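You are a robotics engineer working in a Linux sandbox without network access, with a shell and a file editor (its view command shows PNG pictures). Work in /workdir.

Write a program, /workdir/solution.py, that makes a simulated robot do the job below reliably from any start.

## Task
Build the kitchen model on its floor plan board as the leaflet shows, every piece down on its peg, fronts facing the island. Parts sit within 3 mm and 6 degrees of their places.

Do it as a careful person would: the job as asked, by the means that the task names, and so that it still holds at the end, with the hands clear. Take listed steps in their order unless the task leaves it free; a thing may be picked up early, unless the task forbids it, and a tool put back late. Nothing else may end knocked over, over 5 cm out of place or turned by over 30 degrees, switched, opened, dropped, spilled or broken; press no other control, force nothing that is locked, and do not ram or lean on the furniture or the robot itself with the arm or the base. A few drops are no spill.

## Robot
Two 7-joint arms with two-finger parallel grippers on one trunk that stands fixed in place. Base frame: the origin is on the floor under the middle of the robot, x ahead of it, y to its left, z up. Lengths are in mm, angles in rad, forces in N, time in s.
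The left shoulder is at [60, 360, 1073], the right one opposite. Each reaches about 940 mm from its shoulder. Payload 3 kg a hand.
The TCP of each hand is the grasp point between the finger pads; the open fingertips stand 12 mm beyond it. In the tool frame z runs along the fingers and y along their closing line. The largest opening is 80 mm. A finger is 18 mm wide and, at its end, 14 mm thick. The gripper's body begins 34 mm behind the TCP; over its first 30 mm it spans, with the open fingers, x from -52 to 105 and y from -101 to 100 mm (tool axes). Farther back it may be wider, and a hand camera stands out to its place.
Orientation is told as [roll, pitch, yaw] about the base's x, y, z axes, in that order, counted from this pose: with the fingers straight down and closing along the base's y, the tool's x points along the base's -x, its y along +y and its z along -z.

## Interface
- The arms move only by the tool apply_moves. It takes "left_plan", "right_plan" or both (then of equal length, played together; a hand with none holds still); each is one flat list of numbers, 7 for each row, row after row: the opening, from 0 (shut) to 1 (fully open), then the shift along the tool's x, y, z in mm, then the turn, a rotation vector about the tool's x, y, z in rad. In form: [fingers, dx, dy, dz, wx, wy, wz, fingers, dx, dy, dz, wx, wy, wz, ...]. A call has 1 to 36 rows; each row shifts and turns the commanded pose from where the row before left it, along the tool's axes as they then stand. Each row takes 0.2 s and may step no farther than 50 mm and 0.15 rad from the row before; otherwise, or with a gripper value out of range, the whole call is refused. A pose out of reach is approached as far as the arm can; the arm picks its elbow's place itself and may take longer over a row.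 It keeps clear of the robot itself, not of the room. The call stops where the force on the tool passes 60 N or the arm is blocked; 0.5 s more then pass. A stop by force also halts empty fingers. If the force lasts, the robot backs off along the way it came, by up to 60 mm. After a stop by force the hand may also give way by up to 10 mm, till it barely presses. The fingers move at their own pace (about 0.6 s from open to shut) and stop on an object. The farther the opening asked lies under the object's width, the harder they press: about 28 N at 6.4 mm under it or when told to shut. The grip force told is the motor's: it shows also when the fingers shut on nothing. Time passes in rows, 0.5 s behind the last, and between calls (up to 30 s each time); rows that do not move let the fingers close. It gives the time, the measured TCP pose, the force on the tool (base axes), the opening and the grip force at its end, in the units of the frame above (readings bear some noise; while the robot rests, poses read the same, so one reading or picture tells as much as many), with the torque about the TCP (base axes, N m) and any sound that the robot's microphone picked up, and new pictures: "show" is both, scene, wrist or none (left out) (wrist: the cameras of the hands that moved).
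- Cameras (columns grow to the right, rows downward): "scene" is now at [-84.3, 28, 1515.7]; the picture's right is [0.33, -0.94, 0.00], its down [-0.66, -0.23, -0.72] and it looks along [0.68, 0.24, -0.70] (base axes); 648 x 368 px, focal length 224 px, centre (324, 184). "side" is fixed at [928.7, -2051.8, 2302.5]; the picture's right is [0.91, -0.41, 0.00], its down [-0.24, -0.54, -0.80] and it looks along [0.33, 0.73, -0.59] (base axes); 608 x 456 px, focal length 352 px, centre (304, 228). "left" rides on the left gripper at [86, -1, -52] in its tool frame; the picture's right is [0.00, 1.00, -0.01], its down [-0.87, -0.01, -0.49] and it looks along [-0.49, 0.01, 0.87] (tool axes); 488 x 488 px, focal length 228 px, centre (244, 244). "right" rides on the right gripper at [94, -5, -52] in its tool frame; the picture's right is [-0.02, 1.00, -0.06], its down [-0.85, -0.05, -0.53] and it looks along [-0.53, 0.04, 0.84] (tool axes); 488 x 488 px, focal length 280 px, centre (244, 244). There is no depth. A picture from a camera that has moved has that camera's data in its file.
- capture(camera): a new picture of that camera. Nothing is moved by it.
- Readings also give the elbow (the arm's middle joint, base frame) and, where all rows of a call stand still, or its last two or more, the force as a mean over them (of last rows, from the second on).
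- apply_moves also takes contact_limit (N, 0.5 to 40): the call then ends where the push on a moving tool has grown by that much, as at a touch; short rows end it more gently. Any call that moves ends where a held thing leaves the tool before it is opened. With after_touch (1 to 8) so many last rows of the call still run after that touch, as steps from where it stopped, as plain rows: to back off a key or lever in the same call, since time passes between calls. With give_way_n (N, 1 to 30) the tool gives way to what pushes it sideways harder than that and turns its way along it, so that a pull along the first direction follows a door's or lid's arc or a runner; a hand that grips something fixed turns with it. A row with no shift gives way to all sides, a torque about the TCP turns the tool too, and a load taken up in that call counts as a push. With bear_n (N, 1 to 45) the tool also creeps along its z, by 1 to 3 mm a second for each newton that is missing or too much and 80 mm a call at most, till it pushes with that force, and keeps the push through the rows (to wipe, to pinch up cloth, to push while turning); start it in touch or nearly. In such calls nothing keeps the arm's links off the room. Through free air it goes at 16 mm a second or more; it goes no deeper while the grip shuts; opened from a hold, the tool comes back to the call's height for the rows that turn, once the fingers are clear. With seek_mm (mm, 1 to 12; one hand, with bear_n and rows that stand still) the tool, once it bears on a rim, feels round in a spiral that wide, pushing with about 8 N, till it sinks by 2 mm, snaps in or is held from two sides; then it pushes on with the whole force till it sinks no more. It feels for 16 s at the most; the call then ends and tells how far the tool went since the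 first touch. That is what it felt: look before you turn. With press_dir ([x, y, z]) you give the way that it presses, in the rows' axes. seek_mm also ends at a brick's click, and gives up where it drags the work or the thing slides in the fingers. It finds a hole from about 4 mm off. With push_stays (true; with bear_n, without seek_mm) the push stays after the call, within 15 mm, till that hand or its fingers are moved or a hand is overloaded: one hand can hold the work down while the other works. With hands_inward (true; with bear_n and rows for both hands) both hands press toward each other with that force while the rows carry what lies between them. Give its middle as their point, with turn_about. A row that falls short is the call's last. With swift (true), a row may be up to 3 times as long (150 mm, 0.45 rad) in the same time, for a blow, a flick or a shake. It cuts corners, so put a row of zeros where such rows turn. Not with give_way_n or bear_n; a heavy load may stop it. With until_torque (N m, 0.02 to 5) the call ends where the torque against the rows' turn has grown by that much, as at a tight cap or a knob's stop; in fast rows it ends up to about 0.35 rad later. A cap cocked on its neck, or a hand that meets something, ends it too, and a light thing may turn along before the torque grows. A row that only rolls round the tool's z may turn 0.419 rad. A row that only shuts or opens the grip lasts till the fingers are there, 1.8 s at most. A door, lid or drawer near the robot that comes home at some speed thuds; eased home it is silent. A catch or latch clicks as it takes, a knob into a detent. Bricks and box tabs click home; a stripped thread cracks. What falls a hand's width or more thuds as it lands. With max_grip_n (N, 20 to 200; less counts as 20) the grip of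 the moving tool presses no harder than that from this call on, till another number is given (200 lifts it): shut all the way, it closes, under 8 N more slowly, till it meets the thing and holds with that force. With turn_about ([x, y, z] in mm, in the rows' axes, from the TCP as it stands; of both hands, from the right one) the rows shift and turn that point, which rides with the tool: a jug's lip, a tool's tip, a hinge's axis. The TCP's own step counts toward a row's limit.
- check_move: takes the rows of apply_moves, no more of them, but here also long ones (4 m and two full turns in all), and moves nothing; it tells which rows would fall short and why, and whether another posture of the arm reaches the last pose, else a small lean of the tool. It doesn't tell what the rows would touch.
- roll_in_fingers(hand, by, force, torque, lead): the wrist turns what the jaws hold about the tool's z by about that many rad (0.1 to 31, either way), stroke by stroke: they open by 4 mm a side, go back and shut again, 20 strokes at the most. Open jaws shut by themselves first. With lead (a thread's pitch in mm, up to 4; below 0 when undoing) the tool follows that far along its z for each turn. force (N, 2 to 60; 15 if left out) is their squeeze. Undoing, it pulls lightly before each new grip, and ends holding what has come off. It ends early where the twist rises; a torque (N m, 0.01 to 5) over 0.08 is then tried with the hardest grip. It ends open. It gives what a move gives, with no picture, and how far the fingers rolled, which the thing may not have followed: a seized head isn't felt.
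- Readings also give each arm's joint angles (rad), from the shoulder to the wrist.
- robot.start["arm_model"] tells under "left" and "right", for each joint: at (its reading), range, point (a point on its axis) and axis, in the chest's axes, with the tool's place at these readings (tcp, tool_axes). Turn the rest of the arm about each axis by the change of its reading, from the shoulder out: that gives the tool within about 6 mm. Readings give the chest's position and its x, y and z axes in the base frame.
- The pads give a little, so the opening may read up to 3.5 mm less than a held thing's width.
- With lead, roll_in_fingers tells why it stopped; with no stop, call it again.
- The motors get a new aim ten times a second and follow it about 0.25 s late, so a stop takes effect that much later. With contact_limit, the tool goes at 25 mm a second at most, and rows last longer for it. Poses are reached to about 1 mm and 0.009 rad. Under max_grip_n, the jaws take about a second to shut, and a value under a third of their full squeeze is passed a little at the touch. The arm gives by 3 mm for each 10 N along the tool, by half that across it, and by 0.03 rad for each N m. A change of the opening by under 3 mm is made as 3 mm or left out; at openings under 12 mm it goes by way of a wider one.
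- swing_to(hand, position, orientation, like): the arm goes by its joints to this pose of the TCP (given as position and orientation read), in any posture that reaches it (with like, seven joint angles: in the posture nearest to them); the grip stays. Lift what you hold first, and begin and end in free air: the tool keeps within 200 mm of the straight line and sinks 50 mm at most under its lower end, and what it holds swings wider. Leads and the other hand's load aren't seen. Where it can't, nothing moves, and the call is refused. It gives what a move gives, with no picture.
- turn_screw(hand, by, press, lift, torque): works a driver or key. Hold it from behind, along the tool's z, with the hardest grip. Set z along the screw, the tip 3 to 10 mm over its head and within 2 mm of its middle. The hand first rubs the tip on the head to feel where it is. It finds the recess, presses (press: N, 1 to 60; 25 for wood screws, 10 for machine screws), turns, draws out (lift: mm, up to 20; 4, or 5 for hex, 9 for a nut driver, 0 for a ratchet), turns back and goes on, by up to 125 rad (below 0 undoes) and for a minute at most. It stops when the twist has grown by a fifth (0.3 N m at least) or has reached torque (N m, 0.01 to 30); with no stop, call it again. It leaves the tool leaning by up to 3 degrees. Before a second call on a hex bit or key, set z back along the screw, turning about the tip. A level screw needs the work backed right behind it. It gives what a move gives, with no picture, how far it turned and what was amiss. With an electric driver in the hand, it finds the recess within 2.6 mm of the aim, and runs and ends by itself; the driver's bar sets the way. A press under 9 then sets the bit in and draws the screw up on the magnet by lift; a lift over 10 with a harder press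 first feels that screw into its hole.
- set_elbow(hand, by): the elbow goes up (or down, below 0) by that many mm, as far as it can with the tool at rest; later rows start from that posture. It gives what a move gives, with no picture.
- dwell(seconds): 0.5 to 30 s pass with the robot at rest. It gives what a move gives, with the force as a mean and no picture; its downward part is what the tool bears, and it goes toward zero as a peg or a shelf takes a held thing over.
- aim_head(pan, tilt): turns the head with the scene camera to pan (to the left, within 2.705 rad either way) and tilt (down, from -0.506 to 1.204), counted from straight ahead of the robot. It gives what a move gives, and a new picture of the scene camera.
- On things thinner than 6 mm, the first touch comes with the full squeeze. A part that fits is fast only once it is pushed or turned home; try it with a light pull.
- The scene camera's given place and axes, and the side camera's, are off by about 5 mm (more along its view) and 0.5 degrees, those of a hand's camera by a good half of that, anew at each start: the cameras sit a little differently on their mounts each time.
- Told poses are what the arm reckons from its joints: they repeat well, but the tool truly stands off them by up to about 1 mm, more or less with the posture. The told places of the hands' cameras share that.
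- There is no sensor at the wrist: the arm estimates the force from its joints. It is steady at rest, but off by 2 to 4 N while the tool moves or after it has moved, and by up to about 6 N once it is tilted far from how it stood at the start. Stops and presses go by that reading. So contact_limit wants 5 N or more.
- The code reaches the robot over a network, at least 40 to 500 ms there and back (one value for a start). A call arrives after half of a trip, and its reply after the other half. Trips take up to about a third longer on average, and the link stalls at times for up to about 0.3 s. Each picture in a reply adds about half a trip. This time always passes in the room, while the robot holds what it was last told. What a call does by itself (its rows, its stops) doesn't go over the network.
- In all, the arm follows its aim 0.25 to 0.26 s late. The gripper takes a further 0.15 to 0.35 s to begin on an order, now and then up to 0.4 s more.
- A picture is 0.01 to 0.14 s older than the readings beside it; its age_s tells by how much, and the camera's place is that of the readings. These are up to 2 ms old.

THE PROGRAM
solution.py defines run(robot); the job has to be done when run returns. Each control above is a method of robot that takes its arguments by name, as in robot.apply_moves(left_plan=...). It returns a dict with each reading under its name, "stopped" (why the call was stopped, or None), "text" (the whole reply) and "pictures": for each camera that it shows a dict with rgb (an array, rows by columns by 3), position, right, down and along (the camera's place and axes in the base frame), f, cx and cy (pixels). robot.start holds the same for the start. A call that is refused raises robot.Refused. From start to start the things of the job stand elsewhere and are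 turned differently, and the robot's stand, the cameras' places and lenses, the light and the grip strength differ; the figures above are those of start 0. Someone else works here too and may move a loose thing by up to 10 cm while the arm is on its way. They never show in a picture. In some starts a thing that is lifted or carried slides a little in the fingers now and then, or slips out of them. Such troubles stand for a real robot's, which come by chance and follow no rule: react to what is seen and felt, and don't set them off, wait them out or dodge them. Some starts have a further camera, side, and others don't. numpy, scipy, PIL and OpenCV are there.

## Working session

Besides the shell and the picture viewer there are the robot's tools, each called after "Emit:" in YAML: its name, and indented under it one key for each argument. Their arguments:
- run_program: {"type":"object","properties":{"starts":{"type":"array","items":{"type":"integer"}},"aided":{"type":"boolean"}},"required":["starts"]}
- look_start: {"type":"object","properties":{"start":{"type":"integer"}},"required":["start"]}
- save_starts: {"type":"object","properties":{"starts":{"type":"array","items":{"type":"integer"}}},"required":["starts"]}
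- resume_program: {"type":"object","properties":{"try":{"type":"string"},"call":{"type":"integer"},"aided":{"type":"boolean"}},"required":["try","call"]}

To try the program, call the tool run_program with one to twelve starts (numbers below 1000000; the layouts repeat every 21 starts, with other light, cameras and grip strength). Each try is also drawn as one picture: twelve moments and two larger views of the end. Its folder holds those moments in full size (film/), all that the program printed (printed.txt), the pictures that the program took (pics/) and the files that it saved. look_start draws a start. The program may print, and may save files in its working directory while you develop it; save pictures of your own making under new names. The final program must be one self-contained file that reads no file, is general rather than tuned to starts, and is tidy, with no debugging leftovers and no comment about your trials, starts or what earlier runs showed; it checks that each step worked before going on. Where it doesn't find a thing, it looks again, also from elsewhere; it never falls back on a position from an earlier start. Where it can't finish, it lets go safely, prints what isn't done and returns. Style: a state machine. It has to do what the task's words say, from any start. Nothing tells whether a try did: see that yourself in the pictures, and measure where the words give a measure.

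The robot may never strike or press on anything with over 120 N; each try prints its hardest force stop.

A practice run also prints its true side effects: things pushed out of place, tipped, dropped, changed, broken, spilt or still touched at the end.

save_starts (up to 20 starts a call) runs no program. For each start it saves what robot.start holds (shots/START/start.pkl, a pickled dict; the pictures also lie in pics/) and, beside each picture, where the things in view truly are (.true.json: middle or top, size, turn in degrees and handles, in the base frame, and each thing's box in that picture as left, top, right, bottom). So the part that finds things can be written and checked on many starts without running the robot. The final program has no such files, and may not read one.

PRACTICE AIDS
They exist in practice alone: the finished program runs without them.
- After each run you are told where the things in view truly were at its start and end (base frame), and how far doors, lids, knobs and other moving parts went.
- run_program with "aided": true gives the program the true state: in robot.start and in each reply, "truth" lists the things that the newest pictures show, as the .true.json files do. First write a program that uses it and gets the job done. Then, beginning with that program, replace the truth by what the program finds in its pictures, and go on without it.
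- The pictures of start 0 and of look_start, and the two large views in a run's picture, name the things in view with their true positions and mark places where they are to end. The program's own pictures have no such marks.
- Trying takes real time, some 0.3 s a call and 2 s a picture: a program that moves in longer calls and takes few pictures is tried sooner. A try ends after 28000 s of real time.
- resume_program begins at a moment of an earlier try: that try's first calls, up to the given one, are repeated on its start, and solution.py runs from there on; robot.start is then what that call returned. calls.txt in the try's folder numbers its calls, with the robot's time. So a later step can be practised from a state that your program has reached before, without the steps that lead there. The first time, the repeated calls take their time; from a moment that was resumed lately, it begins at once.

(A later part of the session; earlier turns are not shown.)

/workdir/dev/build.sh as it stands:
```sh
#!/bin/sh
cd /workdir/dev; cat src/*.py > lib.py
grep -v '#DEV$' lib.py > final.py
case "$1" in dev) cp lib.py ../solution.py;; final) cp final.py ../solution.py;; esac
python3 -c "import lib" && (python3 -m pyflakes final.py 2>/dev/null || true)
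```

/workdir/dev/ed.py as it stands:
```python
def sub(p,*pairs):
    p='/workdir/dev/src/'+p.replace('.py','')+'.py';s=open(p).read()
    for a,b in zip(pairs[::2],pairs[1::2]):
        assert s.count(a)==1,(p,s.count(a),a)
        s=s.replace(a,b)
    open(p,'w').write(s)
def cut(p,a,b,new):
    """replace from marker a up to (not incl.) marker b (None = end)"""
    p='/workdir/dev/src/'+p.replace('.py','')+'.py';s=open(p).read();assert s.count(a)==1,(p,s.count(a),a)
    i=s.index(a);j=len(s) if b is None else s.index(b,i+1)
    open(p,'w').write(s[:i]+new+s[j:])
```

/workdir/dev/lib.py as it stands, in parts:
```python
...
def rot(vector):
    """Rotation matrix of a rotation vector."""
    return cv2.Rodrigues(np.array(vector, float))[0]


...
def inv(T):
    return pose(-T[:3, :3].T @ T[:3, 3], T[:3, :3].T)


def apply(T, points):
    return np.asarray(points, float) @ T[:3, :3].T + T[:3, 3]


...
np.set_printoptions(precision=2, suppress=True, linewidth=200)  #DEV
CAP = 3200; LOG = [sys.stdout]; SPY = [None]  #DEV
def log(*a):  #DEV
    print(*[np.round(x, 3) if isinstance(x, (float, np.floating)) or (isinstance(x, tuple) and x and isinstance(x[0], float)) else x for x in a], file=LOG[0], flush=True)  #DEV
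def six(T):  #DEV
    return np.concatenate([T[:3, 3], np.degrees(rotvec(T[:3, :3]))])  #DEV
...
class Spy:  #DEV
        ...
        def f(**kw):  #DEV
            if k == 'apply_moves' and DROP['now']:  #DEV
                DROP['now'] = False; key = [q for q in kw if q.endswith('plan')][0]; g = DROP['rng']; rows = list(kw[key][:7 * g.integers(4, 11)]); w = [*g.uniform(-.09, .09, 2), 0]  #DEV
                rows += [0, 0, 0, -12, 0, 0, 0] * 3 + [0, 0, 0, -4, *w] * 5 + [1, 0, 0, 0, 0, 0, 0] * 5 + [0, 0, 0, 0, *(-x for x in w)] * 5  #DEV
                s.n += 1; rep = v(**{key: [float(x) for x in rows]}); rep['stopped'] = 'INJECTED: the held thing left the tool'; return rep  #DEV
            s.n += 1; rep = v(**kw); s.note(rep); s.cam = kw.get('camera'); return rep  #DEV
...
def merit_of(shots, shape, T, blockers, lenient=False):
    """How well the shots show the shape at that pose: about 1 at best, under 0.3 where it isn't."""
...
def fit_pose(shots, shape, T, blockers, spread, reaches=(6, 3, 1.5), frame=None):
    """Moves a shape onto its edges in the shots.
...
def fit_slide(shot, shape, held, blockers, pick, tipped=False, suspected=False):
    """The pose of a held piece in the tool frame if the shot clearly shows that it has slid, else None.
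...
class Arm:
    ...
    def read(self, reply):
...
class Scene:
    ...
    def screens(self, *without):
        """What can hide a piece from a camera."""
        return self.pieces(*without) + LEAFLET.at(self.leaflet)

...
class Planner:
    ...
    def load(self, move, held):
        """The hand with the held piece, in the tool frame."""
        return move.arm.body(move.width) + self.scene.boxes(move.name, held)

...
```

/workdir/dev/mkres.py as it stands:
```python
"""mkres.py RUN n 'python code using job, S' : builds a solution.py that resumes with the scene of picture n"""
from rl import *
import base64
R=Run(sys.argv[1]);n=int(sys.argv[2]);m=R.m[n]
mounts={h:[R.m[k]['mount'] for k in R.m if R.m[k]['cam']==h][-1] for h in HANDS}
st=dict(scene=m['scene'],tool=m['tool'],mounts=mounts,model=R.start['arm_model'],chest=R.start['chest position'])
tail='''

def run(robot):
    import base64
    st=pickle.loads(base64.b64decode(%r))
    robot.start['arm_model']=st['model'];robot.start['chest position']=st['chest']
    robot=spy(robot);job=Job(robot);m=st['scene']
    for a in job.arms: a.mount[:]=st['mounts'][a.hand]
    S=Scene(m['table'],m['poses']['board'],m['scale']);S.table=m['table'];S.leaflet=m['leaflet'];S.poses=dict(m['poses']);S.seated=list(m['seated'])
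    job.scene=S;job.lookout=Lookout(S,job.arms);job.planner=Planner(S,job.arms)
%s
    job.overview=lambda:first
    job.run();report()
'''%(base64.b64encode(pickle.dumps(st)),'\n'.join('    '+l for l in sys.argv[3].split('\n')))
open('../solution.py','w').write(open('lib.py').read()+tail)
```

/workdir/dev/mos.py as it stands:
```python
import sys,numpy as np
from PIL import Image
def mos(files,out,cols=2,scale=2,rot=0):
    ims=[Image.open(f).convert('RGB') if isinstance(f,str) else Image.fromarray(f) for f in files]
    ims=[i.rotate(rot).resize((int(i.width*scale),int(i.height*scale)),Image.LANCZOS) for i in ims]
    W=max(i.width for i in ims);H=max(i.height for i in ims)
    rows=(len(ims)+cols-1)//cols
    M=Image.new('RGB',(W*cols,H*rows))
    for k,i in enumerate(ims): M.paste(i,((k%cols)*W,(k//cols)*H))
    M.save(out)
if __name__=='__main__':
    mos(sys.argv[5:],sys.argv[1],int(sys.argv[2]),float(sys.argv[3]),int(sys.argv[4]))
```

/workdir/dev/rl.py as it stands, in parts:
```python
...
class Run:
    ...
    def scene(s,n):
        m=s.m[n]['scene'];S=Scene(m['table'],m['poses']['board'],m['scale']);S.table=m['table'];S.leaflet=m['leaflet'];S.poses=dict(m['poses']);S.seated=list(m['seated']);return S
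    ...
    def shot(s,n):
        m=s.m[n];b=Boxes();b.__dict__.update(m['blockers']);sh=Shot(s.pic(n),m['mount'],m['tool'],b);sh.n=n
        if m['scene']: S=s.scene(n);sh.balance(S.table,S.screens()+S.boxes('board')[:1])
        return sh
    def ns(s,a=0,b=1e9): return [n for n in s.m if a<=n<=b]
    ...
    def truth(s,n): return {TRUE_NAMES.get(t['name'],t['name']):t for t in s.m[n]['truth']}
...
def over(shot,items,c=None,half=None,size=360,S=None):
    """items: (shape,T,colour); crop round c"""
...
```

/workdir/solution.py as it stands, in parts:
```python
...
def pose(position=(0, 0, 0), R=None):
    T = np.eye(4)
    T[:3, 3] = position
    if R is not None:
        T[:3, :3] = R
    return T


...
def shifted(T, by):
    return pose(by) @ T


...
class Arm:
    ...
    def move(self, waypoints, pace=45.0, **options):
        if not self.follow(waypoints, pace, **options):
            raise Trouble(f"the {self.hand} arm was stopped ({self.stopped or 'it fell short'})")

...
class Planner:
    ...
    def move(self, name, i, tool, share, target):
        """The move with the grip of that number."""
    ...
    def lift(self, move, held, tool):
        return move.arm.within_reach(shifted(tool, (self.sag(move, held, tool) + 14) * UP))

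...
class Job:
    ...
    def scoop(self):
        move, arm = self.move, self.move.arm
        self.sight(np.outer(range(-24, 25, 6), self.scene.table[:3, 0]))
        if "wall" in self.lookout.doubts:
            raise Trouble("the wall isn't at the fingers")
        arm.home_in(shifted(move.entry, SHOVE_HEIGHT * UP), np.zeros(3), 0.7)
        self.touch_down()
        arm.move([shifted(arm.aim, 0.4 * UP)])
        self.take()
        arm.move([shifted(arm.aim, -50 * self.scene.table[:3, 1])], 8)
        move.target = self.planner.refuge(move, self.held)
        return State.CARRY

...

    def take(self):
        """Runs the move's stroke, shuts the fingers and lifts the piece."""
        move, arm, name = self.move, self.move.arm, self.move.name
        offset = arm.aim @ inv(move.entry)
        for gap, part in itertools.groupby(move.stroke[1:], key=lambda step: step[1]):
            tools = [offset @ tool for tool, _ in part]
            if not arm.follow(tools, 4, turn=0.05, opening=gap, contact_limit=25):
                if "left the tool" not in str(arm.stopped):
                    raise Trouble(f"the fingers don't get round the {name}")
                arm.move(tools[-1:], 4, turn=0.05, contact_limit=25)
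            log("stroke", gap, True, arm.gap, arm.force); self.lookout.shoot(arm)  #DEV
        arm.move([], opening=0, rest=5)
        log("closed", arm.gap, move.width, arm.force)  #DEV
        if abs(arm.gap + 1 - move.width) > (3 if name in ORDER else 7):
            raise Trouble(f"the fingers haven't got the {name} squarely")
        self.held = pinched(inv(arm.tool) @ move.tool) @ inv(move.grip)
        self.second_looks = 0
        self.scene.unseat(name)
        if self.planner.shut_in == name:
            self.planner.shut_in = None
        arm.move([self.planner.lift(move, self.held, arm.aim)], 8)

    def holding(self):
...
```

```bash
cd /workdir/dev; grep -v "refit\|review\|pic \|^\[\]\|swing" $(ls -d ../runs/*_start147 | tail -1)/log.txt | cut -c1-170 | head -30
```

```text
== OVERVIEW t=795.5
== SCOOP t=795.5
sight wall [ 2.25  1.3  -6.42 -0.    0.09  0.02] tool [-6.91  4.72 -9.36  0.51 -0.01  0.19]
  ERR wall [-0.1 -0.5  0. ] yaw -0.1 tilt 78.5 78
stroke touch True [0.01 0.13 0.55] [ 1.1  3.  -0.2]
stroke 80.0 True 80.0 [-3.7 -9.7 -3.5]
  TRUE moved wall [734.0, 676.0, 748.0] -> [732.0, 673.0, 757.0] 97.0 -> 92.0 tilt 77
HARDSTOP stopped in row 5 (left hand): the held thing left the tool; the commanded pose is now the measured one [736.6 644.5 805.2] [-0.1 -0.1 -2.3]
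stroke 16 True 15.2 [-3.3 -2.7 -1.2]
  TRUE moved wall [732.0, 673.0, 757.0] -> [734.0, 675.0, 769.0] 92.0 -> 92.0 tilt 80
closed 15.2 15.553 [-3.2 -2.6 -1.3]
== CARRY t=816.8
  TRUE moved wall [734.0, 675.0, 769.0] -> [796.0, 562.0, 819.0] 92.0 -> -122.0 tilt 86
held 0.438 [0.05 0.27 0.01 0.03 0.01 0.09] 0.711 [ 3.79  0.14 -0.98  0.14 -4.22  0.48] 6.822
slid H [ 3.8 -1.  -4.2]
  ERR wall [0.4 0.4 1. ] yaw 2.7 tilt 85.9 86
  ERR board [ 0.2 -0.  -0.4] yaw -0.4 tilt 0.0 0
== SET_DOWN t=823.1
press [ 0.29  0.27 -0.4  -0.08 -0.16  0.02] [ 1.   0.8 -0.7] stopped in row 6 (left hand): the force on the tool changed by as much as was asked; the commanded pose now l
== RELEASE t=827.8
true up 2.722 0.005
cpu 3.067 203
```

```bash
cd /workdir/dev; grep -A1 "== SCOOP" ../runs/044_start148/log.txt; python3 mkres.py 044_start147 533 "first=State.SCOOP;job.move=job.planner.scoop(S.poses['wall'],np.sign(job.arms[0].tool[2,1]))[0]"; sed -i 's/^CAP = 3200/CAP = 957/' ../solution.py
```

```text
== SCOOP t=1145.8
  pic 739 left
```

Emit:
resume_program:
  try: "044_start147"
  call: 532
  aided: true

```text
start 147: the program ran to its end; ended at 972 s after 26 calls; force stops 1, the hardest at 60 N; side effects: none; picture: runs/046_start147/film.png
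truly, at the start (base frame, mm): floor plan board middle [744.0, 172.0, 750.0], turned -66.0 degrees; corner block middle [556.0, 383.0, 759.0], turned 31.0 degrees; narrow cabinet block middle [646.0, -46.0, 759.0], turned -64.0 degrees; drawer block middle [557.0, 437.0, 759.0], turned -105.0 degrees; dishwasher block middle [588.0, 181.0, 759.0], turned -94.0 degrees; sink block middle [824.0, -40.0, 759.0], turned -165.0 degrees; wide cabinet block middle [691.0, 417.0, 759.0], turned -169.0 degrees; microwave block middle [691.0, 633.0, 789.0], turned 80.0 degrees; fridge block middle [534.0, 614.0, 789.0], turned -115.0 degrees; oven block middle [704.0, 479.0, 789.0], turned 151.0 degrees; pantry block middle [741.0, 589.0, 789.0], turned 173.0 degrees; cupboard wall block middle [801.0, 380.0, 761.0], turned 57.0 degrees; island block middle [739.0, -83.0, 757.0], turned -102.0 degrees; model island slab middle [695.0, -168.0, 744.0], turned 1.0 degrees; hob block middle [878.0, -54.0, 741.0], turned 94.0 degrees; model bowl piece middle [835.0, -200.0, 744.0], turned 153.0 degrees
truly, at the end (base frame, mm): floor plan board middle [744.0, 172.0, 750.0], turned -66.0 degrees; corner block middle [763.0, 293.0, 770.0], turned 114.0 degrees; narrow cabinet block middle [777.0, 261.0, 770.0], turned -66.0 degrees; drawer block middle [790.0, 232.0, 770.0], turned -66.0 degrees; dishwasher block middle [736.0, 282.0, 770.0], turned 24.0 degrees; sink block middle [702.0, 267.0, 770.0], turned 24.0 degrees; wide cabinet block middle [658.0, 247.0, 770.0], turned 24.0 degrees; microwave block middle [615.0, 315.0, 789.0], turned -60.0 degrees; fridge block middle [534.0, 614.0, 789.0], turned -115.0 degrees; oven block middle [611.0, 482.0, 789.0], turned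 -60.0 degrees; pantry block middle [734.0, 71.0, 801.0], turned -30.0 degrees; cupboard wall block middle [788.0, 569.0, 784.0], turned 62.0 degrees; island block middle [739.0, -83.0, 757.0], turned -102.0 degrees; model island slab middle [695.0, -168.0, 744.0], turned 1.0 degrees; hob block middle [878.0, -54.0, 741.0], turned 94.0 degrees; model stool piece middle [636.0, 380.0, 755.0], turned 92.0 degrees
Not on their pegs: wall, microwave, fridge, oven, pantry, island, slab, bowl, hob, left stool, right stool
```

```bash
cd /workdir/dev; grep -v "refit\|review\|pic \|^\[\]\|swing" $(ls -d ../runs/*_start147 | tail -1)/log.txt | cut -c1-170 | head -22; sh build.sh final
```

```text
== OVERVIEW t=927.1
== SCOOP t=927.1
sight wall [ 2.77 -0.05  0.24  0.    0.16  0.03] tool [ 0.88  5.91 -7.89 -0.07  0.21  0.01]
  ERR wall [ 1.5 -0.2  0. ] yaw -0.1 tilt 78.5 78
stroke touch True [0.3  0.18 0.05] [ 0.2  1.4 -4.4]
stroke 80.0 True 80.0 [ -5.4 -13.8  -1.9]
  TRUE moved wall [734.0, 676.0, 748.0] -> [733.0, 673.0, 758.0] 97.0 -> 93.0 tilt 76
stroke 16 True 16.7 [ -9.1 -24.5   6. ]
  TRUE moved wall [733.0, 673.0, 758.0] -> [734.0, 671.0, 774.0] 93.0 -> 94.0 tilt 79
closed 16.1 15.553 [ -8.1 -23.3   5.7]
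== CARRY t=946.3
  TRUE moved wall [734.0, 671.0, 774.0] -> [797.0, 565.0, 824.0] 94.0 -> -160.0 tilt 88
held 0.248 [0.05 0.1  0.04 0.02 0.03 0.07] 0.676 [  4.67   0.47   3.59  -5.99 -12.4   -0.25] 25.491
slid H [  4.7   3.6 -12.4]
  ERR wall [  1.8 -12.8  -8.2] yaw 66.9 tilt 78.0 88
  ERR board [-0.1 -0.7 -0.4] yaw -0.6 tilt 0.0 0
== SET_DOWN t=952.7
press [-0.38  0.16  0.88 -0.07  0.08 -0.14] [ 0.8  3.7 -0.9] stopped in row 7 (left hand): the force on the tool changed by as much as was asked; the commanded pose now l
== RELEASE t=957.6
true up 3.35 0.01
cpu 2.43 204
```

```bash
cd /workdir/dev; python3 - <<'E'
from ed import *
sub('70_job','''        self.take()
        arm.move([shifted(arm.aim, -50 * self.scene.table[:3, 1])], 8)''','''        self.take(back=14)
        arm.move([shifted(arm.aim, -40 * self.scene.table[:3, 1])], 8)''',
'''    def take(self):
        """Runs the move's stroke, shuts the fingers and lifts the piece."""''','''    def take(self, back=0):
        """Runs the move's stroke, shuts the fingers, draws the piece that far back along them and lifts it."""''',
'''        arm.move([self.planner.lift(move, self.held, arm.aim)], 8)
''','''        drawn = arm.aim @ pose((0, 0, -back))
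        arm.move([drawn, self.planner.lift(move, self.held, drawn)], 8)
''')
E
sh build.sh; python3 mkres.py 044_start147 533 "first=State.SCOOP;job.move=job.planner.scoop(S.poses['wall'],np.sign(job.arms[0].tool[2,1]))[0]"; sed -i 's/^CAP = 3200/CAP = 957/' ../solution.py
```

```text
(no output)
```

Emit:
resume_program:
  try: "044_start147"
  call: 532
  aided: true

```text
start 147: the program ran to its end; ended at 971 s after 26 calls; force stops 0; side effects: none; picture: runs/047_start147/film.png
truly, at the start (base frame, mm): floor plan board middle [744.0, 172.0, 750.0], turned -66.0 degrees; corner block middle [556.0, 383.0, 759.0], turned 31.0 degrees; narrow cabinet block middle [646.0, -46.0, 759.0], turned -64.0 degrees; drawer block middle [557.0, 437.0, 759.0], turned -105.0 degrees; dishwasher block middle [588.0, 181.0, 759.0], turned -94.0 degrees; sink block middle [824.0, -40.0, 759.0], turned -165.0 degrees; wide cabinet block middle [691.0, 417.0, 759.0], turned -169.0 degrees; microwave block middle [691.0, 633.0, 789.0], turned 80.0 degrees; fridge block middle [534.0, 614.0, 789.0], turned -115.0 degrees; oven block middle [704.0, 479.0, 789.0], turned 151.0 degrees; pantry block middle [741.0, 589.0, 789.0], turned 173.0 degrees; cupboard wall block middle [801.0, 380.0, 761.0], turned 57.0 degrees; island block middle [739.0, -83.0, 757.0], turned -102.0 degrees; model island slab middle [695.0, -168.0, 744.0], turned 1.0 degrees; hob block middle [878.0, -54.0, 741.0], turned 94.0 degrees; model bowl piece middle [835.0, -200.0, 744.0], turned 153.0 degrees
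truly, at the end (base frame, mm): floor plan board middle [744.0, 172.0, 750.0], turned -66.0 degrees; corner block middle [763.0, 293.0, 770.0], turned 114.0 degrees; narrow cabinet block middle [777.0, 261.0, 770.0], turned -66.0 degrees; drawer block middle [790.0, 232.0, 770.0], turned -66.0 degrees; dishwasher block middle [736.0, 282.0, 770.0], turned 24.0 degrees; sink block middle [702.0, 267.0, 770.0], turned 24.0 degrees; wide cabinet block middle [658.0, 247.0, 770.0], turned 24.0 degrees; microwave block middle [615.0, 315.0, 789.0], turned -60.0 degrees; fridge block middle [534.0, 614.0, 789.0], turned -115.0 degrees; oven block middle [611.0, 482.0, 789.0], turned -60.0 degrees; pantry block middle [734.0, 71.0, 801.0], turned -30.0 degrees; cupboard wall block middle [793.0, 566.0, 784.0], turned 64.0 degrees; island block middle [739.0, -83.0, 757.0], turned -102.0 degrees; model island slab middle [695.0, -168.0, 744.0], turned 1.0 degrees; hob block middle [878.0, -54.0, 741.0], turned 94.0 degrees; model stool piece middle [636.0, 380.0, 755.0], turned 92.0 degrees
Not on their pegs: wall, microwave, fridge, oven, pantry, island, slab, bowl, hob, left stool, right stool
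```

```bash
cd /workdir/dev; grep -v "refit\|review\|pic \|^\[\]\|swing" $(ls -d ../runs/*_start147 | tail -1)/log.txt | cut -c1-170 | head -22; sh build.sh final; wc ../solution.py; grep -n -i "log(\|#DEV\|pickle\|open(\|truth\|\.note\b\|\.way\b\|\.last\b\|WHY\|self\.force\|arm\.force\|\.reply\|\.text\|compare(\|record(\|inject\|spy\b\|CAP\b" ../solution.py; sed -n 1,45p ../solution.py; awk 'length>125' ../solution.py | wc -l
```

```text
== OVERVIEW t=927.1
== SCOOP t=927.1
sight wall [ 2.81 -0.05  0.26  0.    0.13  0.03] tool [ 0.89  5.9  -7.9  -0.07  0.23 -0.01]
  ERR wall [ 1.5 -0.2  0. ] yaw -0.1 tilt 78.5 78
stroke touch True [0.3  0.17 0.05] [ 0.2  1.4 -4.4]
stroke 80.0 True 80.0 [ -5.4 -13.8  -1.9]
  TRUE moved wall [734.0, 676.0, 748.0] -> [733.0, 673.0, 758.0] 97.0 -> 93.0 tilt 76
stroke 16 True 16.7 [ -8.9 -25.3   6.3]
  TRUE moved wall [733.0, 673.0, 758.0] -> [734.0, 671.0, 774.0] 93.0 -> 94.0 tilt 80
closed 16.1 15.553 [ -8.  -23.1   5.8]
== CARRY t=946.1
  TRUE moved wall [734.0, 671.0, 774.0] -> [800.0, 563.0, 824.0] 94.0 -> -70.0 tilt 87
held 0.258 [-0.07  0.01  0.03  0.05 -0.05 -0.  ] 0.63 [  4.46  -0.01   4.09  -6.96 -12.54  -0.15] 26.866
slid H [  4.5   4.1 -12.5]
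  ERR wall [ -1.3 -11.7  -8.4] yaw -21.3 tilt 77.5 87
  ERR board [-0.1 -0.7 -0.4] yaw -0.6 tilt 0.0 0
== SET_DOWN t=952.6
press [-1.06  1.14  2.01  0.14  0.05 -0.1 ] [ 1.   2.4 -1.1] stopped in row 8 (left hand): the force on the tool changed by as much as was asked; the commanded pose now l
== RELEASE t=957.5
true up 3.552 0.003
cpu 2.551 203
  3178  20905 172255 ../solution.py
641:    grain = np.sqrt(np.abs(cv2.cornerMinEigenVal(np.log(grey + 0.25), 5)))
926:        image = cv2.GaussianBlur(np.log(shot.channel("colour", shot.project(grid)) + 20), (0, 0), 1.2)
957:            image = np.log(sample(image, shot.project(points)).reshape(y.shape) + 20)
1027:        dy, dx = np.gradient(np.log(cv2.GaussianBlur(np.float32(shot.rgb), (0, 0), 0.8) + 20), axis=(0, 1))
1155:                    dy, dx = np.gradient(np.log(np.float32(sample(soft, pixels)) + 20), axis=(0, 1))
"""Builds the kitchen model on its floor plan board, in the order of the leaflet."""
import collections
import contextlib
import copy
import dataclasses
import enum
import itertools

import cv2
import numpy as np
from scipy import ndimage
from scipy.optimize import linear_sum_assignment
from scipy.spatial.transform import Rotation

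HANDS = ("left", "right")
UP = np.array([0.0, 0.0, 1.0])
QUARTERS = np.array([[1.0, 0, 0], [0, 1, 0], [-1, 0, 0], [0, -1, 0]])
FINGERS_DOWN = np.diag([-1.0, 1.0, -1.0])


# ---------------------------------------------------------------- poses and boxes

def unit(v):
    v = np.asarray(v, float)
    return v / np.maximum(np.linalg.norm(v, axis=-1, keepdims=True), 1e-9)


def rot(vector):
    """Rotation matrix of a rotation vector."""
    return cv2.Rodrigues(np.array(vector, float))[0]


def rot_z(angle):
    c, s = np.cos(angle), np.sin(angle)
    return np.array([[c, -s, 0.0], [s, c, 0.0], [0.0, 0.0, 1.0]])


def rotvec(R):
    return Rotation.from_matrix(R).as_rotvec()


def pose(position=(0, 0, 0), R=None):
    T = np.eye(4)
    T[:3, 3] = position
    if R is not None:
11
```

```bash
cd /workdir/dev; grep "  pic\|^held" ../runs/047_start147/log.txt | tr '\n' ';' | cut -c1-300; ls ../runs/047_start147/pics | grep png | tr '\n' ' '; cat > t95.py <<'E'
from rl import *
R=Run('047_start147');L=open(R.d+'/log.txt').read().split('\n');i=[k for k,l in enumerate(L) if l.startswith('held')][0]
n=[int(l.split()[1]) for l in L[:i] if l.startswith('  pic')][-1]
fs=sorted((f for f in glob.glob(R.d+'/pics/*.png') if not f.split('/')[-1].startswith('000_')),key=lambda f:int(f.split('/')[-1].split('_')[0]));R.f=dict(zip(list(R.m)[::-1],fs[::-1]))
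S=R.scene(n);sh=R.shot(n);W=S.kit['wall'];held=inv(sh.tool)@S.poses['wall'];t=R.truth(n)['wall']
print(n,'planned centre in tool',apply(held,W.middle),'true',apply(inv(sh.tool),np.array(t['centre'])),t)
pick=R.m[R.ns(0,n-1)[-1]]['tool'];f=fit_slide(sh,W,held,S.screens('wall'),pick,True);print('fit centre',apply(f,W.middle))
out=[]
for turn in np.arange(-.3,.31,.1):
  for dz in (0,5,10):
    g=sh.tool@pose(R=rot([0,turn,0]))@shifted(held,(0,0,dz));T=fit_pose([sh],W,g,S.screens('wall'),[3,1,3,.002,.1,.002],(12,8,5,3,1.5),sh.tool)
    out.append((merit_of([sh],W,T,S.screens('wall')),T))
out.sort(key=lambda o:-o[0])
for m,T in out[:6]: print(round(m,2),six(inv(sh.tool)@T@inv(held)),apply(T,W.middle)-t['centre'])
mos([over(sh,[(W,S.poses['wall'],(255,0,0))],None,None,488),over(sh,[(W,sh.tool@f,(0,255,0))],None,None,488),over(sh,[(W,out[0][1],(0,255,255))],None,None,488)],'/tmp/o.png',3,1)
E
python3 t95.py | cut -c1-330
```

```text
  pic 3 left;  pic 6 left;  pic 9 left;  pic 11 left;  pic 17 left;held 0.258 [-0.07  0.01  0.03  0.05 -0.05 -0.  ] 0.63 [  4.46  -0.01   4.09  -6.96 -12.54  -0.15] 26.866;
588_left.png 589_right.png 590_left.png 593_left.png 596_left.png 598_left.png 604_left.png 17 planned centre in tool [-11.52  -7.03  57.9 ] true [-7.13 -4.84 52.54] {'name': 'cupboard wall block', 'centre': [800.0, 563.0, 824.0], 'size': [95.0, 29.0, 105.0], 'yaw': -70.0, 'tilt': 87, 'foot_top_z': [773.0, 875.0]}
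held 0.258 [-0.07  0.01  0.03  0.05 -0.05 -0.  ] 0.63 [  4.46  -0.01   4.09  -6.96 -12.54  -0.15] 26.866
fit centre [-19.43  -0.13  58.53]
0.51 [  4.42  -0.6    6.56   0.   -15.39  -0.18] [ -8.91 -10.17  -9.71]
0.48 [  8.97   0.47  -6.86  -0.02 -12.29  -0.03] [-5.65 -6.47  3.63]
0.45 [  4.59  -0.43   4.24  -0.03 -12.68  -0.12] [-7.56 -8.16 -8.06]
0.4 [ 1.65  0.43 -8.87 -0.02 -8.26  0.14] [-7.44 -9.43  3.39]
0.39 [ 4.66  0.49 -5.37 -0.08 -1.59  0.16] [-2.1  -0.36  0.06]
0.36 [ 5.27 -0.05 -0.42 -0.04 -7.59  0.09] [-4.85 -4.05 -4.22]
```

View /tmp/o.png

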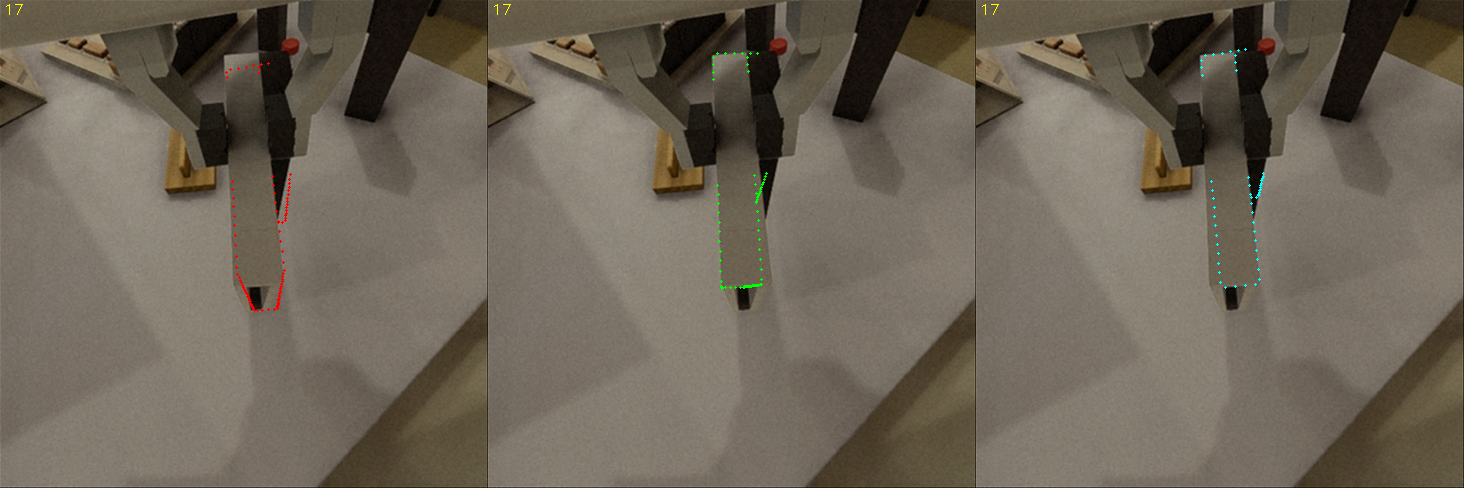

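```bash
cd /workdir/dev; cmp final.py ../solution.py && echo "solution = final build"
```

```text
solution = final build
```

```bash
cd /workdir/dev; cp -r src src_048; cp final.py final_048.py; md5sum ../solution.py
```

```text
afdc3912c24b341807433cedb066b274  ../solution.py
```

Emit:
run_program:
  starts: [150,151,152,153,154,155]

```text
start 150: the program ran to its end; ended at 1117 s after 702 calls; force stops 0; side effects: none; picture: runs/048_start150/film.png
truly, at the start (base frame, mm): floor plan board middle [717.0, 115.0, 750.0], turned -101.0 degrees; corner block middle [855.0, 482.0, 759.0], turned 77.0 degrees; narrow cabinet block middle [671.0, 326.0, 759.0], turned 27.0 degrees; drawer block middle [753.0, 339.0, 759.0], turned 179.0 degrees; dishwasher block middle [586.0, -48.0, 759.0], turned -81.0 degrees; sink block middle [689.0, -199.0, 759.0], turned 78.0 degrees; wide cabinet block middle [554.0, 165.0, 759.0], turned -49.0 degrees; microwave block middle [928.0, 336.0, 792.0], turned 155.0 degrees; fridge block middle [773.0, 486.0, 792.0], turned -127.0 degrees; oven block middle [936.0, 191.0, 792.0], turned -162.0 degrees; pantry block middle [595.0, 333.0, 792.0], turned 12.0 degrees; cupboard wall block middle [660.0, 444.0, 792.0], turned -157.0 degrees; island block middle [576.0, -280.0, 758.0], turned 131.0 degrees; model island slab middle [758.0, -109.0, 743.0], turned -42.0 degrees; hob block middle [745.0, -294.0, 740.0], turned 75.0 degrees; model bowl piece middle [765.0, -236.0, 743.0], turned -147.0 degrees
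truly, at the end (base frame, mm): floor plan board middle [717.0, 115.0, 750.0], turned -101.0 degrees; corner block middle [807.0, 210.0, 772.0], turned 80.0 degrees; narrow cabinet block middle [800.0, 174.0, 772.0], turned -100.0 degrees; drawer block middle [794.0, 140.0, 772.0], turned -101.0 degrees; dishwasher block middle [776.0, 217.0, 772.0], turned -11.0 degrees; sink block middle [738.0, 225.0, 772.0], turned -10.0 degrees; wide cabinet block middle [687.0, 235.0, 772.0], turned -11.0 degrees; microwave block middle [788.0, 110.0, 804.0], turned -101.0 degrees; fridge block middle [780.0, 67.0, 804.0], turned -101.0 degrees; oven block middle [771.0, 21.0, 804.0], turned -101.0 degrees; pantry block middle [766.0, -10.0, 804.0], turned -100.0 degrees; cupboard wall block middle [818.0, 174.0, 804.0], turned -101.0 degrees; island block middle [698.0, 106.0, 770.0], turned 79.0 degrees; model island slab middle [694.0, 107.0, 793.0], turned -101.0 degrees; hob block middle [709.0, 105.0, 801.0], turned 79.0 degrees; model bowl piece middle [681.0, 110.0, 805.0], turned -169.0 degrees
grasp: the left arm was stopped (stopped in row 7 (left hand): the held thing left the tool; the commanded pose is now the measured one)
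grasp: the left arm was stopped (stopped in row 5 (left hand): the held thing left the tool; the commanded pose is now the measured one)
The model is built.

start 151: the program ran to its end; ended at 1312 s after 844 calls; force stops 0; side effects: none; picture: runs/048_start151/film.png
truly, at the start (base frame, mm): floor plan board middle [452.0, 104.0, 751.0], turned -83.0 degrees; corner block middle [286.0, 150.0, 759.0], turned 36.0 degrees; narrow cabinet block middle [287.0, 543.0, 759.0], turned 123.0 degrees; drawer block middle [255.0, 506.0, 759.0], turned -42.0 degrees; dishwasher block middle [400.0, -292.0, 759.0], turned 66.0 degrees; sink block middle [404.0, -97.0, 759.0], turned -44.0 degrees; wide cabinet block middle [285.0, 283.0, 759.0], turned -70.0 degrees; microwave block middle [451.0, 414.0, 788.0], turned -59.0 degrees; fridge block middle [344.0, 302.0, 788.0], turned 119.0 degrees; oven block middle [252.0, 438.0, 788.0], turned 141.0 degrees; pantry block middle [661.0, 243.0, 788.0], turned -22.0 degrees; cupboard wall block middle [550.0, 444.0, 788.0], turned 160.0 degrees; island block middle [573.0, -193.0, 758.0], turned 60.0 degrees; model island slab middle [574.0, -72.0, 745.0], turned 170.0 degrees; hob block middle [411.0, -179.0, 742.0], turned 135.0 degrees; model bowl piece middle [476.0, -128.0, 745.0], turned 74.0 degrees
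truly, at the end (base frame, mm): floor plan board middle [451.0, 104.0, 751.0], turned -83.0 degrees; corner block middle [502.0, 209.0, 770.0], turned 97.0 degrees; narrow cabinet block middle [506.0, 176.0, 770.0], turned -83.0 degrees; drawer block middle [510.0, 146.0, 770.0], turned -83.0 degrees; dishwasher block middle [474.0, 206.0, 770.0], turned 7.0 degrees; sink block middle [439.0, 202.0, 770.0], turned 7.0 degrees; wide cabinet block middle [393.0, 197.0, 770.0], turned 7.0 degrees; microwave block middle [513.0, 119.0, 799.0], turned -83.0 degrees; fridge block middle [518.0, 80.0, 799.0], turned -83.0 degrees; oven block middle [523.0, 39.0, 799.0], turned -83.0 degrees; pantry block middle [526.0, 10.0, 799.0], turned -83.0 degrees; cupboard wall block middle [522.0, 181.0, 799.0], turned -83.0 degrees; island block middle [438.0, 91.0, 769.0], turned 97.0 degrees; model island slab middle [434.0, 91.0, 790.0], turned -83.0 degrees; hob block middle [448.0, 93.0, 797.0], turned -83.0 degrees; model bowl piece middle [422.0, 89.0, 800.0], turned 15.0 degrees
The model is built.

start 152: the program ran to its end; ended at 1546 s after 992 calls; force stops 0; side effects: none; picture: runs/048_start152/film.png
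truly, at the start (base frame, mm): floor plan board middle [770.0, 227.0, 747.0], turned -89.0 degrees; corner block middle [553.0, 522.0, 756.0], turned 133.0 degrees; narrow cabinet block middle [569.0, -35.0, 756.0], turned 151.0 degrees; drawer block middle [615.0, 145.0, 756.0], turned -85.0 degrees; dishwasher block middle [702.0, 482.0, 756.0], turned -157.0 degrees; sink block middle [559.0, 59.0, 756.0], turned -111.0 degrees; wide cabinet block middle [736.0, -41.0, 756.0], turned -173.0 degrees; microwave block middle [947.0, 398.0, 788.0], turned -175.0 degrees; fridge block middle [566.0, 300.0, 788.0], turned -46.0 degrees; oven block middle [693.0, 589.0, 788.0], turned 168.0 degrees; pantry block middle [621.0, 490.0, 788.0], turned 44.0 degrees; cupboard wall block middle [846.0, 546.0, 747.0], turned -111.0 degrees; island block middle [623.0, -241.0, 754.0], turned 137.0 degrees; model island slab middle [830.0, 1.0, 740.0], turned 82.0 degrees; hob block middle [751.0, -104.0, 737.0], turned 143.0 degrees; model bowl piece middle [771.0, 10.0, 740.0], turned 100.0 degrees
truly, at the end (base frame, mm): floor plan board middle [770.0, 227.0, 747.0], turned -89.0 degrees; corner block middle [839.0, 339.0, 768.0], turned -89.0 degrees; narrow cabinet block middle [840.0, 302.0, 768.0], turned -89.0 degrees; drawer block middle [841.0, 267.0, 768.0], turned -89.0 degrees; dishwasher block middle [807.0, 339.0, 768.0], turned 1.0 degrees; sink block middle [769.0, 339.0, 768.0], turned 1.0 degrees; wide cabinet block middle [716.0, 338.0, 768.0], turned 1.0 degrees; microwave block middle [842.0, 237.0, 801.0], turned -89.0 degrees; fridge block middle [842.0, 193.0, 801.0], turned -89.0 degrees; oven block middle [843.0, 147.0, 801.0], turned -90.0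 degrees; pantry block middle [844.0, 114.0, 801.0], turned -89.0 degrees; cupboard wall block middle [858.0, 305.0, 801.0], turned -89.0 degrees; island block middle [754.0, 214.0, 767.0], turned -89.0 degrees; model island slab middle [750.0, 214.0, 790.0], turned -89.0 degrees; hob block middle [764.0, 214.0, 798.0], turned -89.0 degrees; model bowl piece middle [737.0, 213.0, 801.0], turned 175.0 degrees
carry: the left arm was stopped (stopped in row 22 (left hand): the held thing left the tool; the commanded pose is now the measured one)
grasp: the left arm was stopped (stopped in row 5 (left hand): the held thing left the tool; the commanded pose is now the measured one)
carry: the left arm was stopped (stopped in row 21 (left hand): the held thing left the tool; the commanded pose is now the measured one)
The model is built.

start 153: the program ran to its end; ended at 3283 s after 2328 calls; force stops 0; side effects: none; picture: runs/048_start153/film.png
truly, at the start (base frame, mm): floor plan board middle [520.0, 83.0, 746.0], turned -91.0 degrees; corner block middle [337.0, -279.0, 756.0], turned 14.0 degrees; narrow cabinet block middle [458.0, -167.0, 756.0], turned -177.0 degrees; drawer block middle [385.0, 554.0, 756.0], turned 70.0 degrees; dishwasher block middle [549.0, -289.0, 756.0], turned 48.0 degrees; sink block middle [361.0, 430.0, 756.0], turned 157.0 degrees; wide cabinet block middle [352.0, -114.0, 756.0], turned -13.0 degrees; microwave block middle [507.0, 529.0, 789.0], turned 171.0 degrees; fridge block middle [778.0, 289.0, 789.0], turned -96.0 degrees; oven block middle [349.0, 240.0, 789.0], turned -62.0 degrees; pantry block middle [502.0, 324.0, 789.0], turned -58.0 degrees; cupboard wall block middle [611.0, 471.0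, 789.0], turned 45.0 degrees; island block middle [449.0, -295.0, 754.0], turned -24.0 degrees; model island slab middle [573.0, -121.0, 739.0], turned 152.0 degrees; hob block middle [363.0, -207.0, 736.0], turned 32.0 degrees; model bowl piece middle [598.0, -197.0, 739.0], turned -20.0 degrees
truly, at the end (base frame, mm): floor plan board middle [520.0, 83.0, 746.0], turned -91.0 degrees; corner block middle [594.0, 195.0, 768.0], turned 89.0 degrees; narrow cabinet block middle [594.0, 157.0, 768.0], turned -91.0 degrees; drawer block middle [594.0, 121.0, 768.0], turned -91.0 degrees; dishwasher block middle [562.0, 196.0, 768.0], turned -2.0 degrees; sink block middle [172.0, 138.0, 70.0], turned -78.0 degrees; wide cabinet block middle [352.0, -114.0, 756.0], turned -13.0 degrees; microwave block middle [366.0, 448.0, 747.0], turned 30.0 degrees; fridge block middle [778.0, 289.0, 789.0], turned -96.0 degrees; oven block middle [349.0, 240.0, 789.0], turned -62.0 degrees; pantry block middle [502.0, 324.0, 789.0], turned -58.0 degrees; cupboard wall block middle [611.0, 471.0, 789.0], turned 45.0 degrees; island block middle [449.0, -295.0, 754.0], turned -24.0 degrees; model island slab middle [573.0, -121.0, 739.0], turned 152.0 degrees; hob block middle [363.0, -207.0, 736.0], turned 32.0 degrees; model bowl piece middle [598.0, -197.0, 739.0], turned -20.0 degrees
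carry: the left arm was stopped (stopped in row 16 (left hand): the held thing left the tool; the commanded pose is now the measured one)
carry: the right arm was stopped (stopped in row 18 (right hand): the held thing left the tool; the commanded pose is now the measured one)
choose: the sink isn't to be seen
choose: the sink isn't to be seen
choose: the sink isn't to be seen
Not on their pegs: sink, wide cabinet, wall, microwave, fridge, oven, pantry, island, slab, bowl, hob, left stool, right stool

start 154: the program ran to its end; ended at 1313 s after 675 calls; force stops 0; side effects: none; picture: runs/048_start154/film.png
truly, at the start (base frame, mm): floor plan board middle [672.0, 212.0, 757.0], turned 18.0 degrees; corner block middle [820.0, -75.0, 766.0], turned -27.0 degrees; narrow cabinet block middle [683.0, 402.0, 766.0], turned 59.0 degrees; drawer block middle [555.0, 38.0, 766.0], turned 43.0 degrees; dishwasher block middle [663.0, 510.0, 766.0], turned -161.0 degrees; sink block middle [512.0, 398.0, 766.0], turned -122.0 degrees; wide cabinet block middle [614.0, -160.0, 766.0], turned -80.0 degrees; microwave block middle [878.0, 594.0, 796.0], turned -91.0 degrees; fridge block middle [528.0, 478.0, 796.0], turned 87.0 degrees; oven block middle [901.0, 392.0, 796.0], turned -120.0 degrees; pantry block middle [564.0, 358.0, 796.0], turned 125.0 degrees; cupboard wall block middle [602.0, 524.0, 796.0], turned 100.0 degrees; island block middle [671.0, -40.0, 764.0], turned -110.0 degrees; model island slab middle [771.0, -5.0, 751.0], turned -81.0 degrees; hob block middle [614.0, -9.0, 747.0], turned 51.0 degrees; model bowl piece middle [529.0, -139.0, 750.0], turned 6.0 degrees
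truly, at the end (base frame, mm): floor plan board middle [672.0, 212.0, 757.0], turned 18.0 degrees; corner block middle [553.0, 243.0, 777.0], turned 18.0 degrees; narrow cabinet block middle [586.0, 254.0, 777.0], turned 18.0 degrees; drawer block middle [617.0, 264.0, 777.0], turned 18.0 degrees; dishwasher block middle [561.0, 214.0, 777.0], turned 108.0 degrees; sink block middle [573.0, 179.0, 777.0], turned 108.0 degrees; wide cabinet block middle [588.0, 133.0, 777.0], turned 108.0 degrees; microwave block middle [643.0, 273.0, 808.0], turned 19.0 degrees; fridge block middle [683.0, 285.0, 808.0], turned 18.0 degrees; oven block middle [725.0, 299.0, 808.0], turned 18.0 degrees; pantry block middle [753.0, 309.0, 808.0], turned 18.0 degrees; cupboard wall block middle [578.0, 269.0, 808.0], turned 18.0 degrees; island block middle [688.0, 201.0, 776.0], turned -162.0 degrees; model island slab middle [690.0, 197.0, 798.0], turned 19.0 degrees; hob block middle [685.0, 210.0, 805.0], turned 19.0 degrees; model bowl piece middle [694.0, 185.0, 808.0], turned -172.0 degrees
grasp: the left arm was stopped (stopped in row 5 (left hand): the held thing left the tool; the commanded pose is now the measured one)
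The model is built.

start 155: the program ran to its end; ended at 1489 s after 894 calls; force stops 0; side effects: none; picture: runs/048_start155/film.png
truly, at the start (base frame, mm): floor plan board middle [687.0, 196.0, 754.0], turned 12.0 degrees; corner block middle [642.0, 569.0, 764.0], turned 110.0 degrees; narrow cabinet block middle [570.0, -218.0, 764.0], turned -162.0 degrees; drawer block middle [853.0, -59.0, 764.0], turned -58.0 degrees; dishwasher block middle [712.0, 428.0, 764.0], turned -64.0 degrees; sink block middle [658.0, 484.0, 764.0], turned -141.0 degrees; wide cabinet block middle [610.0, -141.0, 764.0], turned 55.0 degrees; microwave block middle [614.0, 339.0, 795.0], turned -169.0 degrees; fridge block middle [562.0, 518.0, 795.0], turned 26.0 degrees; oven block middle [571.0, 410.0, 795.0], turned 43.0 degrees; pantry block middle [604.0, 634.0, 795.0], turned -72.0 degrees; cupboard wall block middle [905.0, 466.0, 757.0], turned 0.0 degrees; island block middle [679.0, -170.0, 762.0], turned 55.0 degrees; model island slab middle [756.0, -28.0, 748.0], turned -93.0 degrees; hob block middle [840.0, -134.0, 745.0], turned -15.0 degrees; model bowl piece middle [788.0, -98.0, 748.0], turned 165.0 degrees
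truly, at the end (base frame, mm): floor plan board middle [687.0, 196.0, 754.0], turned 12.0 degrees; corner block middle [568.0, 241.0, 776.0], turned 12.0 degrees; narrow cabinet block middle [603.0, 249.0, 776.0], turned 12.0 degrees; drawer block middle [636.0, 255.0, 776.0], turned 12.0 degrees; dishwasher block middle [573.0, 210.0, 776.0], turned 102.0 degrees; sink block middle [581.0, 174.0, 776.0], turned 102.0 degrees; wide cabinet block middle [591.0, 123.0, 776.0], turned 102.0 degrees; microwave block middle [665.0, 261.0, 807.0], turned 13.0 degrees; fridge block middle [707.0, 271.0, 807.0], turned 12.0 degrees; oven block middle [751.0, 280.0, 807.0], turned 12.0 degrees; pantry block middle [782.0, 287.0, 807.0], turned 12.0 degrees; cupboard wall block middle [597.0, 265.0, 807.0], turned 12.0 degrees; island block middle [702.0, 183.0, 774.0], turned 12.0 degrees; model island slab middle [703.0, 178.0, 797.0], turned 12.0 degrees; hob block middle [700.0, 193.0, 805.0], turned 12.0 degrees; model bowl piece middle [706.0, 166.0, 808.0], turned 173.0 degrees
grasp: the left arm was stopped (stopped in row 7 (left hand): the held thing left the tool; the commanded pose is now the measured one)
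carry: the left arm was stopped (stopped in row 11 (left hand): the held thing left the tool; the commanded pose is now the measured one)
The model is built.
```

```bash
cd /workdir/dev; d=../runs/048_start153; grep -v "capture\|check_move\|apply_moves$\|swing_to$" $d/calls.txt | head -5; python3 - <<'E'
import json,glob
d='/workdir/runs/048_start153'
caps=[l.split() for l in open(d+'/calls.txt') if 'capture' in l]
fs=sorted((f for f in glob.glob(d+'/pics/*.json') if not f.split('/')[-1].startswith('000_') and 'true' not in f),key=lambda f:int(f.split('/')[-1].split('_')[0]))
print(len(caps),len(fs))
for c,f in zip(caps,fs):
    if 330<int(c[0])<520: j=json.load(open(f));print(c[0],c[1],f.split('/')[-1],[round(v) for v in j['position']],end=' | ')
E
```

```text
689 689
331 473.6 369_right.json [422, 135, 1024] | 334 476.4 372_right.json [353, 21, 1003] | 337 479.2 375_right.json [236, 93, 1013] | 340 481.5 378_right.json [300, 311, 1067] | 343 484.9 381_right.json [537, 66, 1004] | 346 487.6 384_right.json [350, -68, 999] | 349 489.4 387_right.json [374, -175, 1040] | 352 495.8 391_right.json [609, -340, 1018] | 355 499.0 394_right.json [571, -267, 980] | 358 500.8 397_right.json [717, -178, 1030] | 364 515.2 403_left.json [393, 388, 1043] | 367 518.8 406_left.json [522, 334, 1019] | 370 521.4 409_left.json [410, 446, 987] | 373 524.6 413_left.json [601, 462, 991] | 376 526.5 416_left.json [759, 420, 1028] | 379 529.3 419_left.json [665, 443, 1032] | 382 531.7 422_left.json [819, 280, 1050] | 385 537.9 425_left.json [296, -272, 1052] | 388 543.1 428_left.json [729, 401, 1029] | 391 569.0 432_left.json [588, 340, 1041] | 394 571.8 435_left.json [704, 155, 984] | 397 574.9 438_left.json [776, 316, 1028] | 400 577.4 441_left.json [478, 358, 1044] | 403 579.1 444_left.json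 [500, 403, 1003] | 406 582.0 447_left.json [329, 253, 1012] | 409 583.9 450_left.json [324, 126, 1039] | 412 586.3 453_left.json [462, -29, 1054] | 415 589.7 456_left.json [347, 439, 1005] | 418 592.6 459_left.json [550, 353, 955] | 421 595.6 462_left.json [633, 154, 1026] | 424 597.3 466_left.json [777, 59, 1049] | 427 599.3 469_left.json [832, 186, 1053] | 430 602.7 472_left.json [765, 533, 1004] | 433 605.9 475_left.json [688, 476, 1014] | 439 618.7 481_right.json [209, -221, 1057] | 444 623.5 486_right.json [304, -61, 1004] | 447 625.5 489_right.json [424, -189, 1017] | 450 627.6 492_right.json [580, -295, 1036] | 453 631.0 496_right.json [556, 25, 1022] | 456 636.8 499_right.json [490, -336, 1044] | 459 639.2 502_right.json [749, -341, 1012] | 462 641.8 505_right.json [695, -153, 1019] | 465 644.7 508_right.json [503, 68, 1004] | 472 689.9 516_left.json [383, 574, 980] | 476 696.6 520_left.json [384, 574, 866] | 481 708.3 525_left.json [470, -5, 909] | 486 714.6 531_left.json [470, -6, 923] | 493 733.3 538_right.json [538, -19, 933] | 497 739.2 542_right.json [537, -19, 840] | 502 746.3 547_right.json [585, 29, 913] | 505 750.1 551_right.json [585, 29, 852] | 510 756.5 556_right.json [585, 34, 876] | 514 761.2 560_right.json [486, -351, 933] | 518 768.2 564_right.json [485, -350, 810] | 
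```

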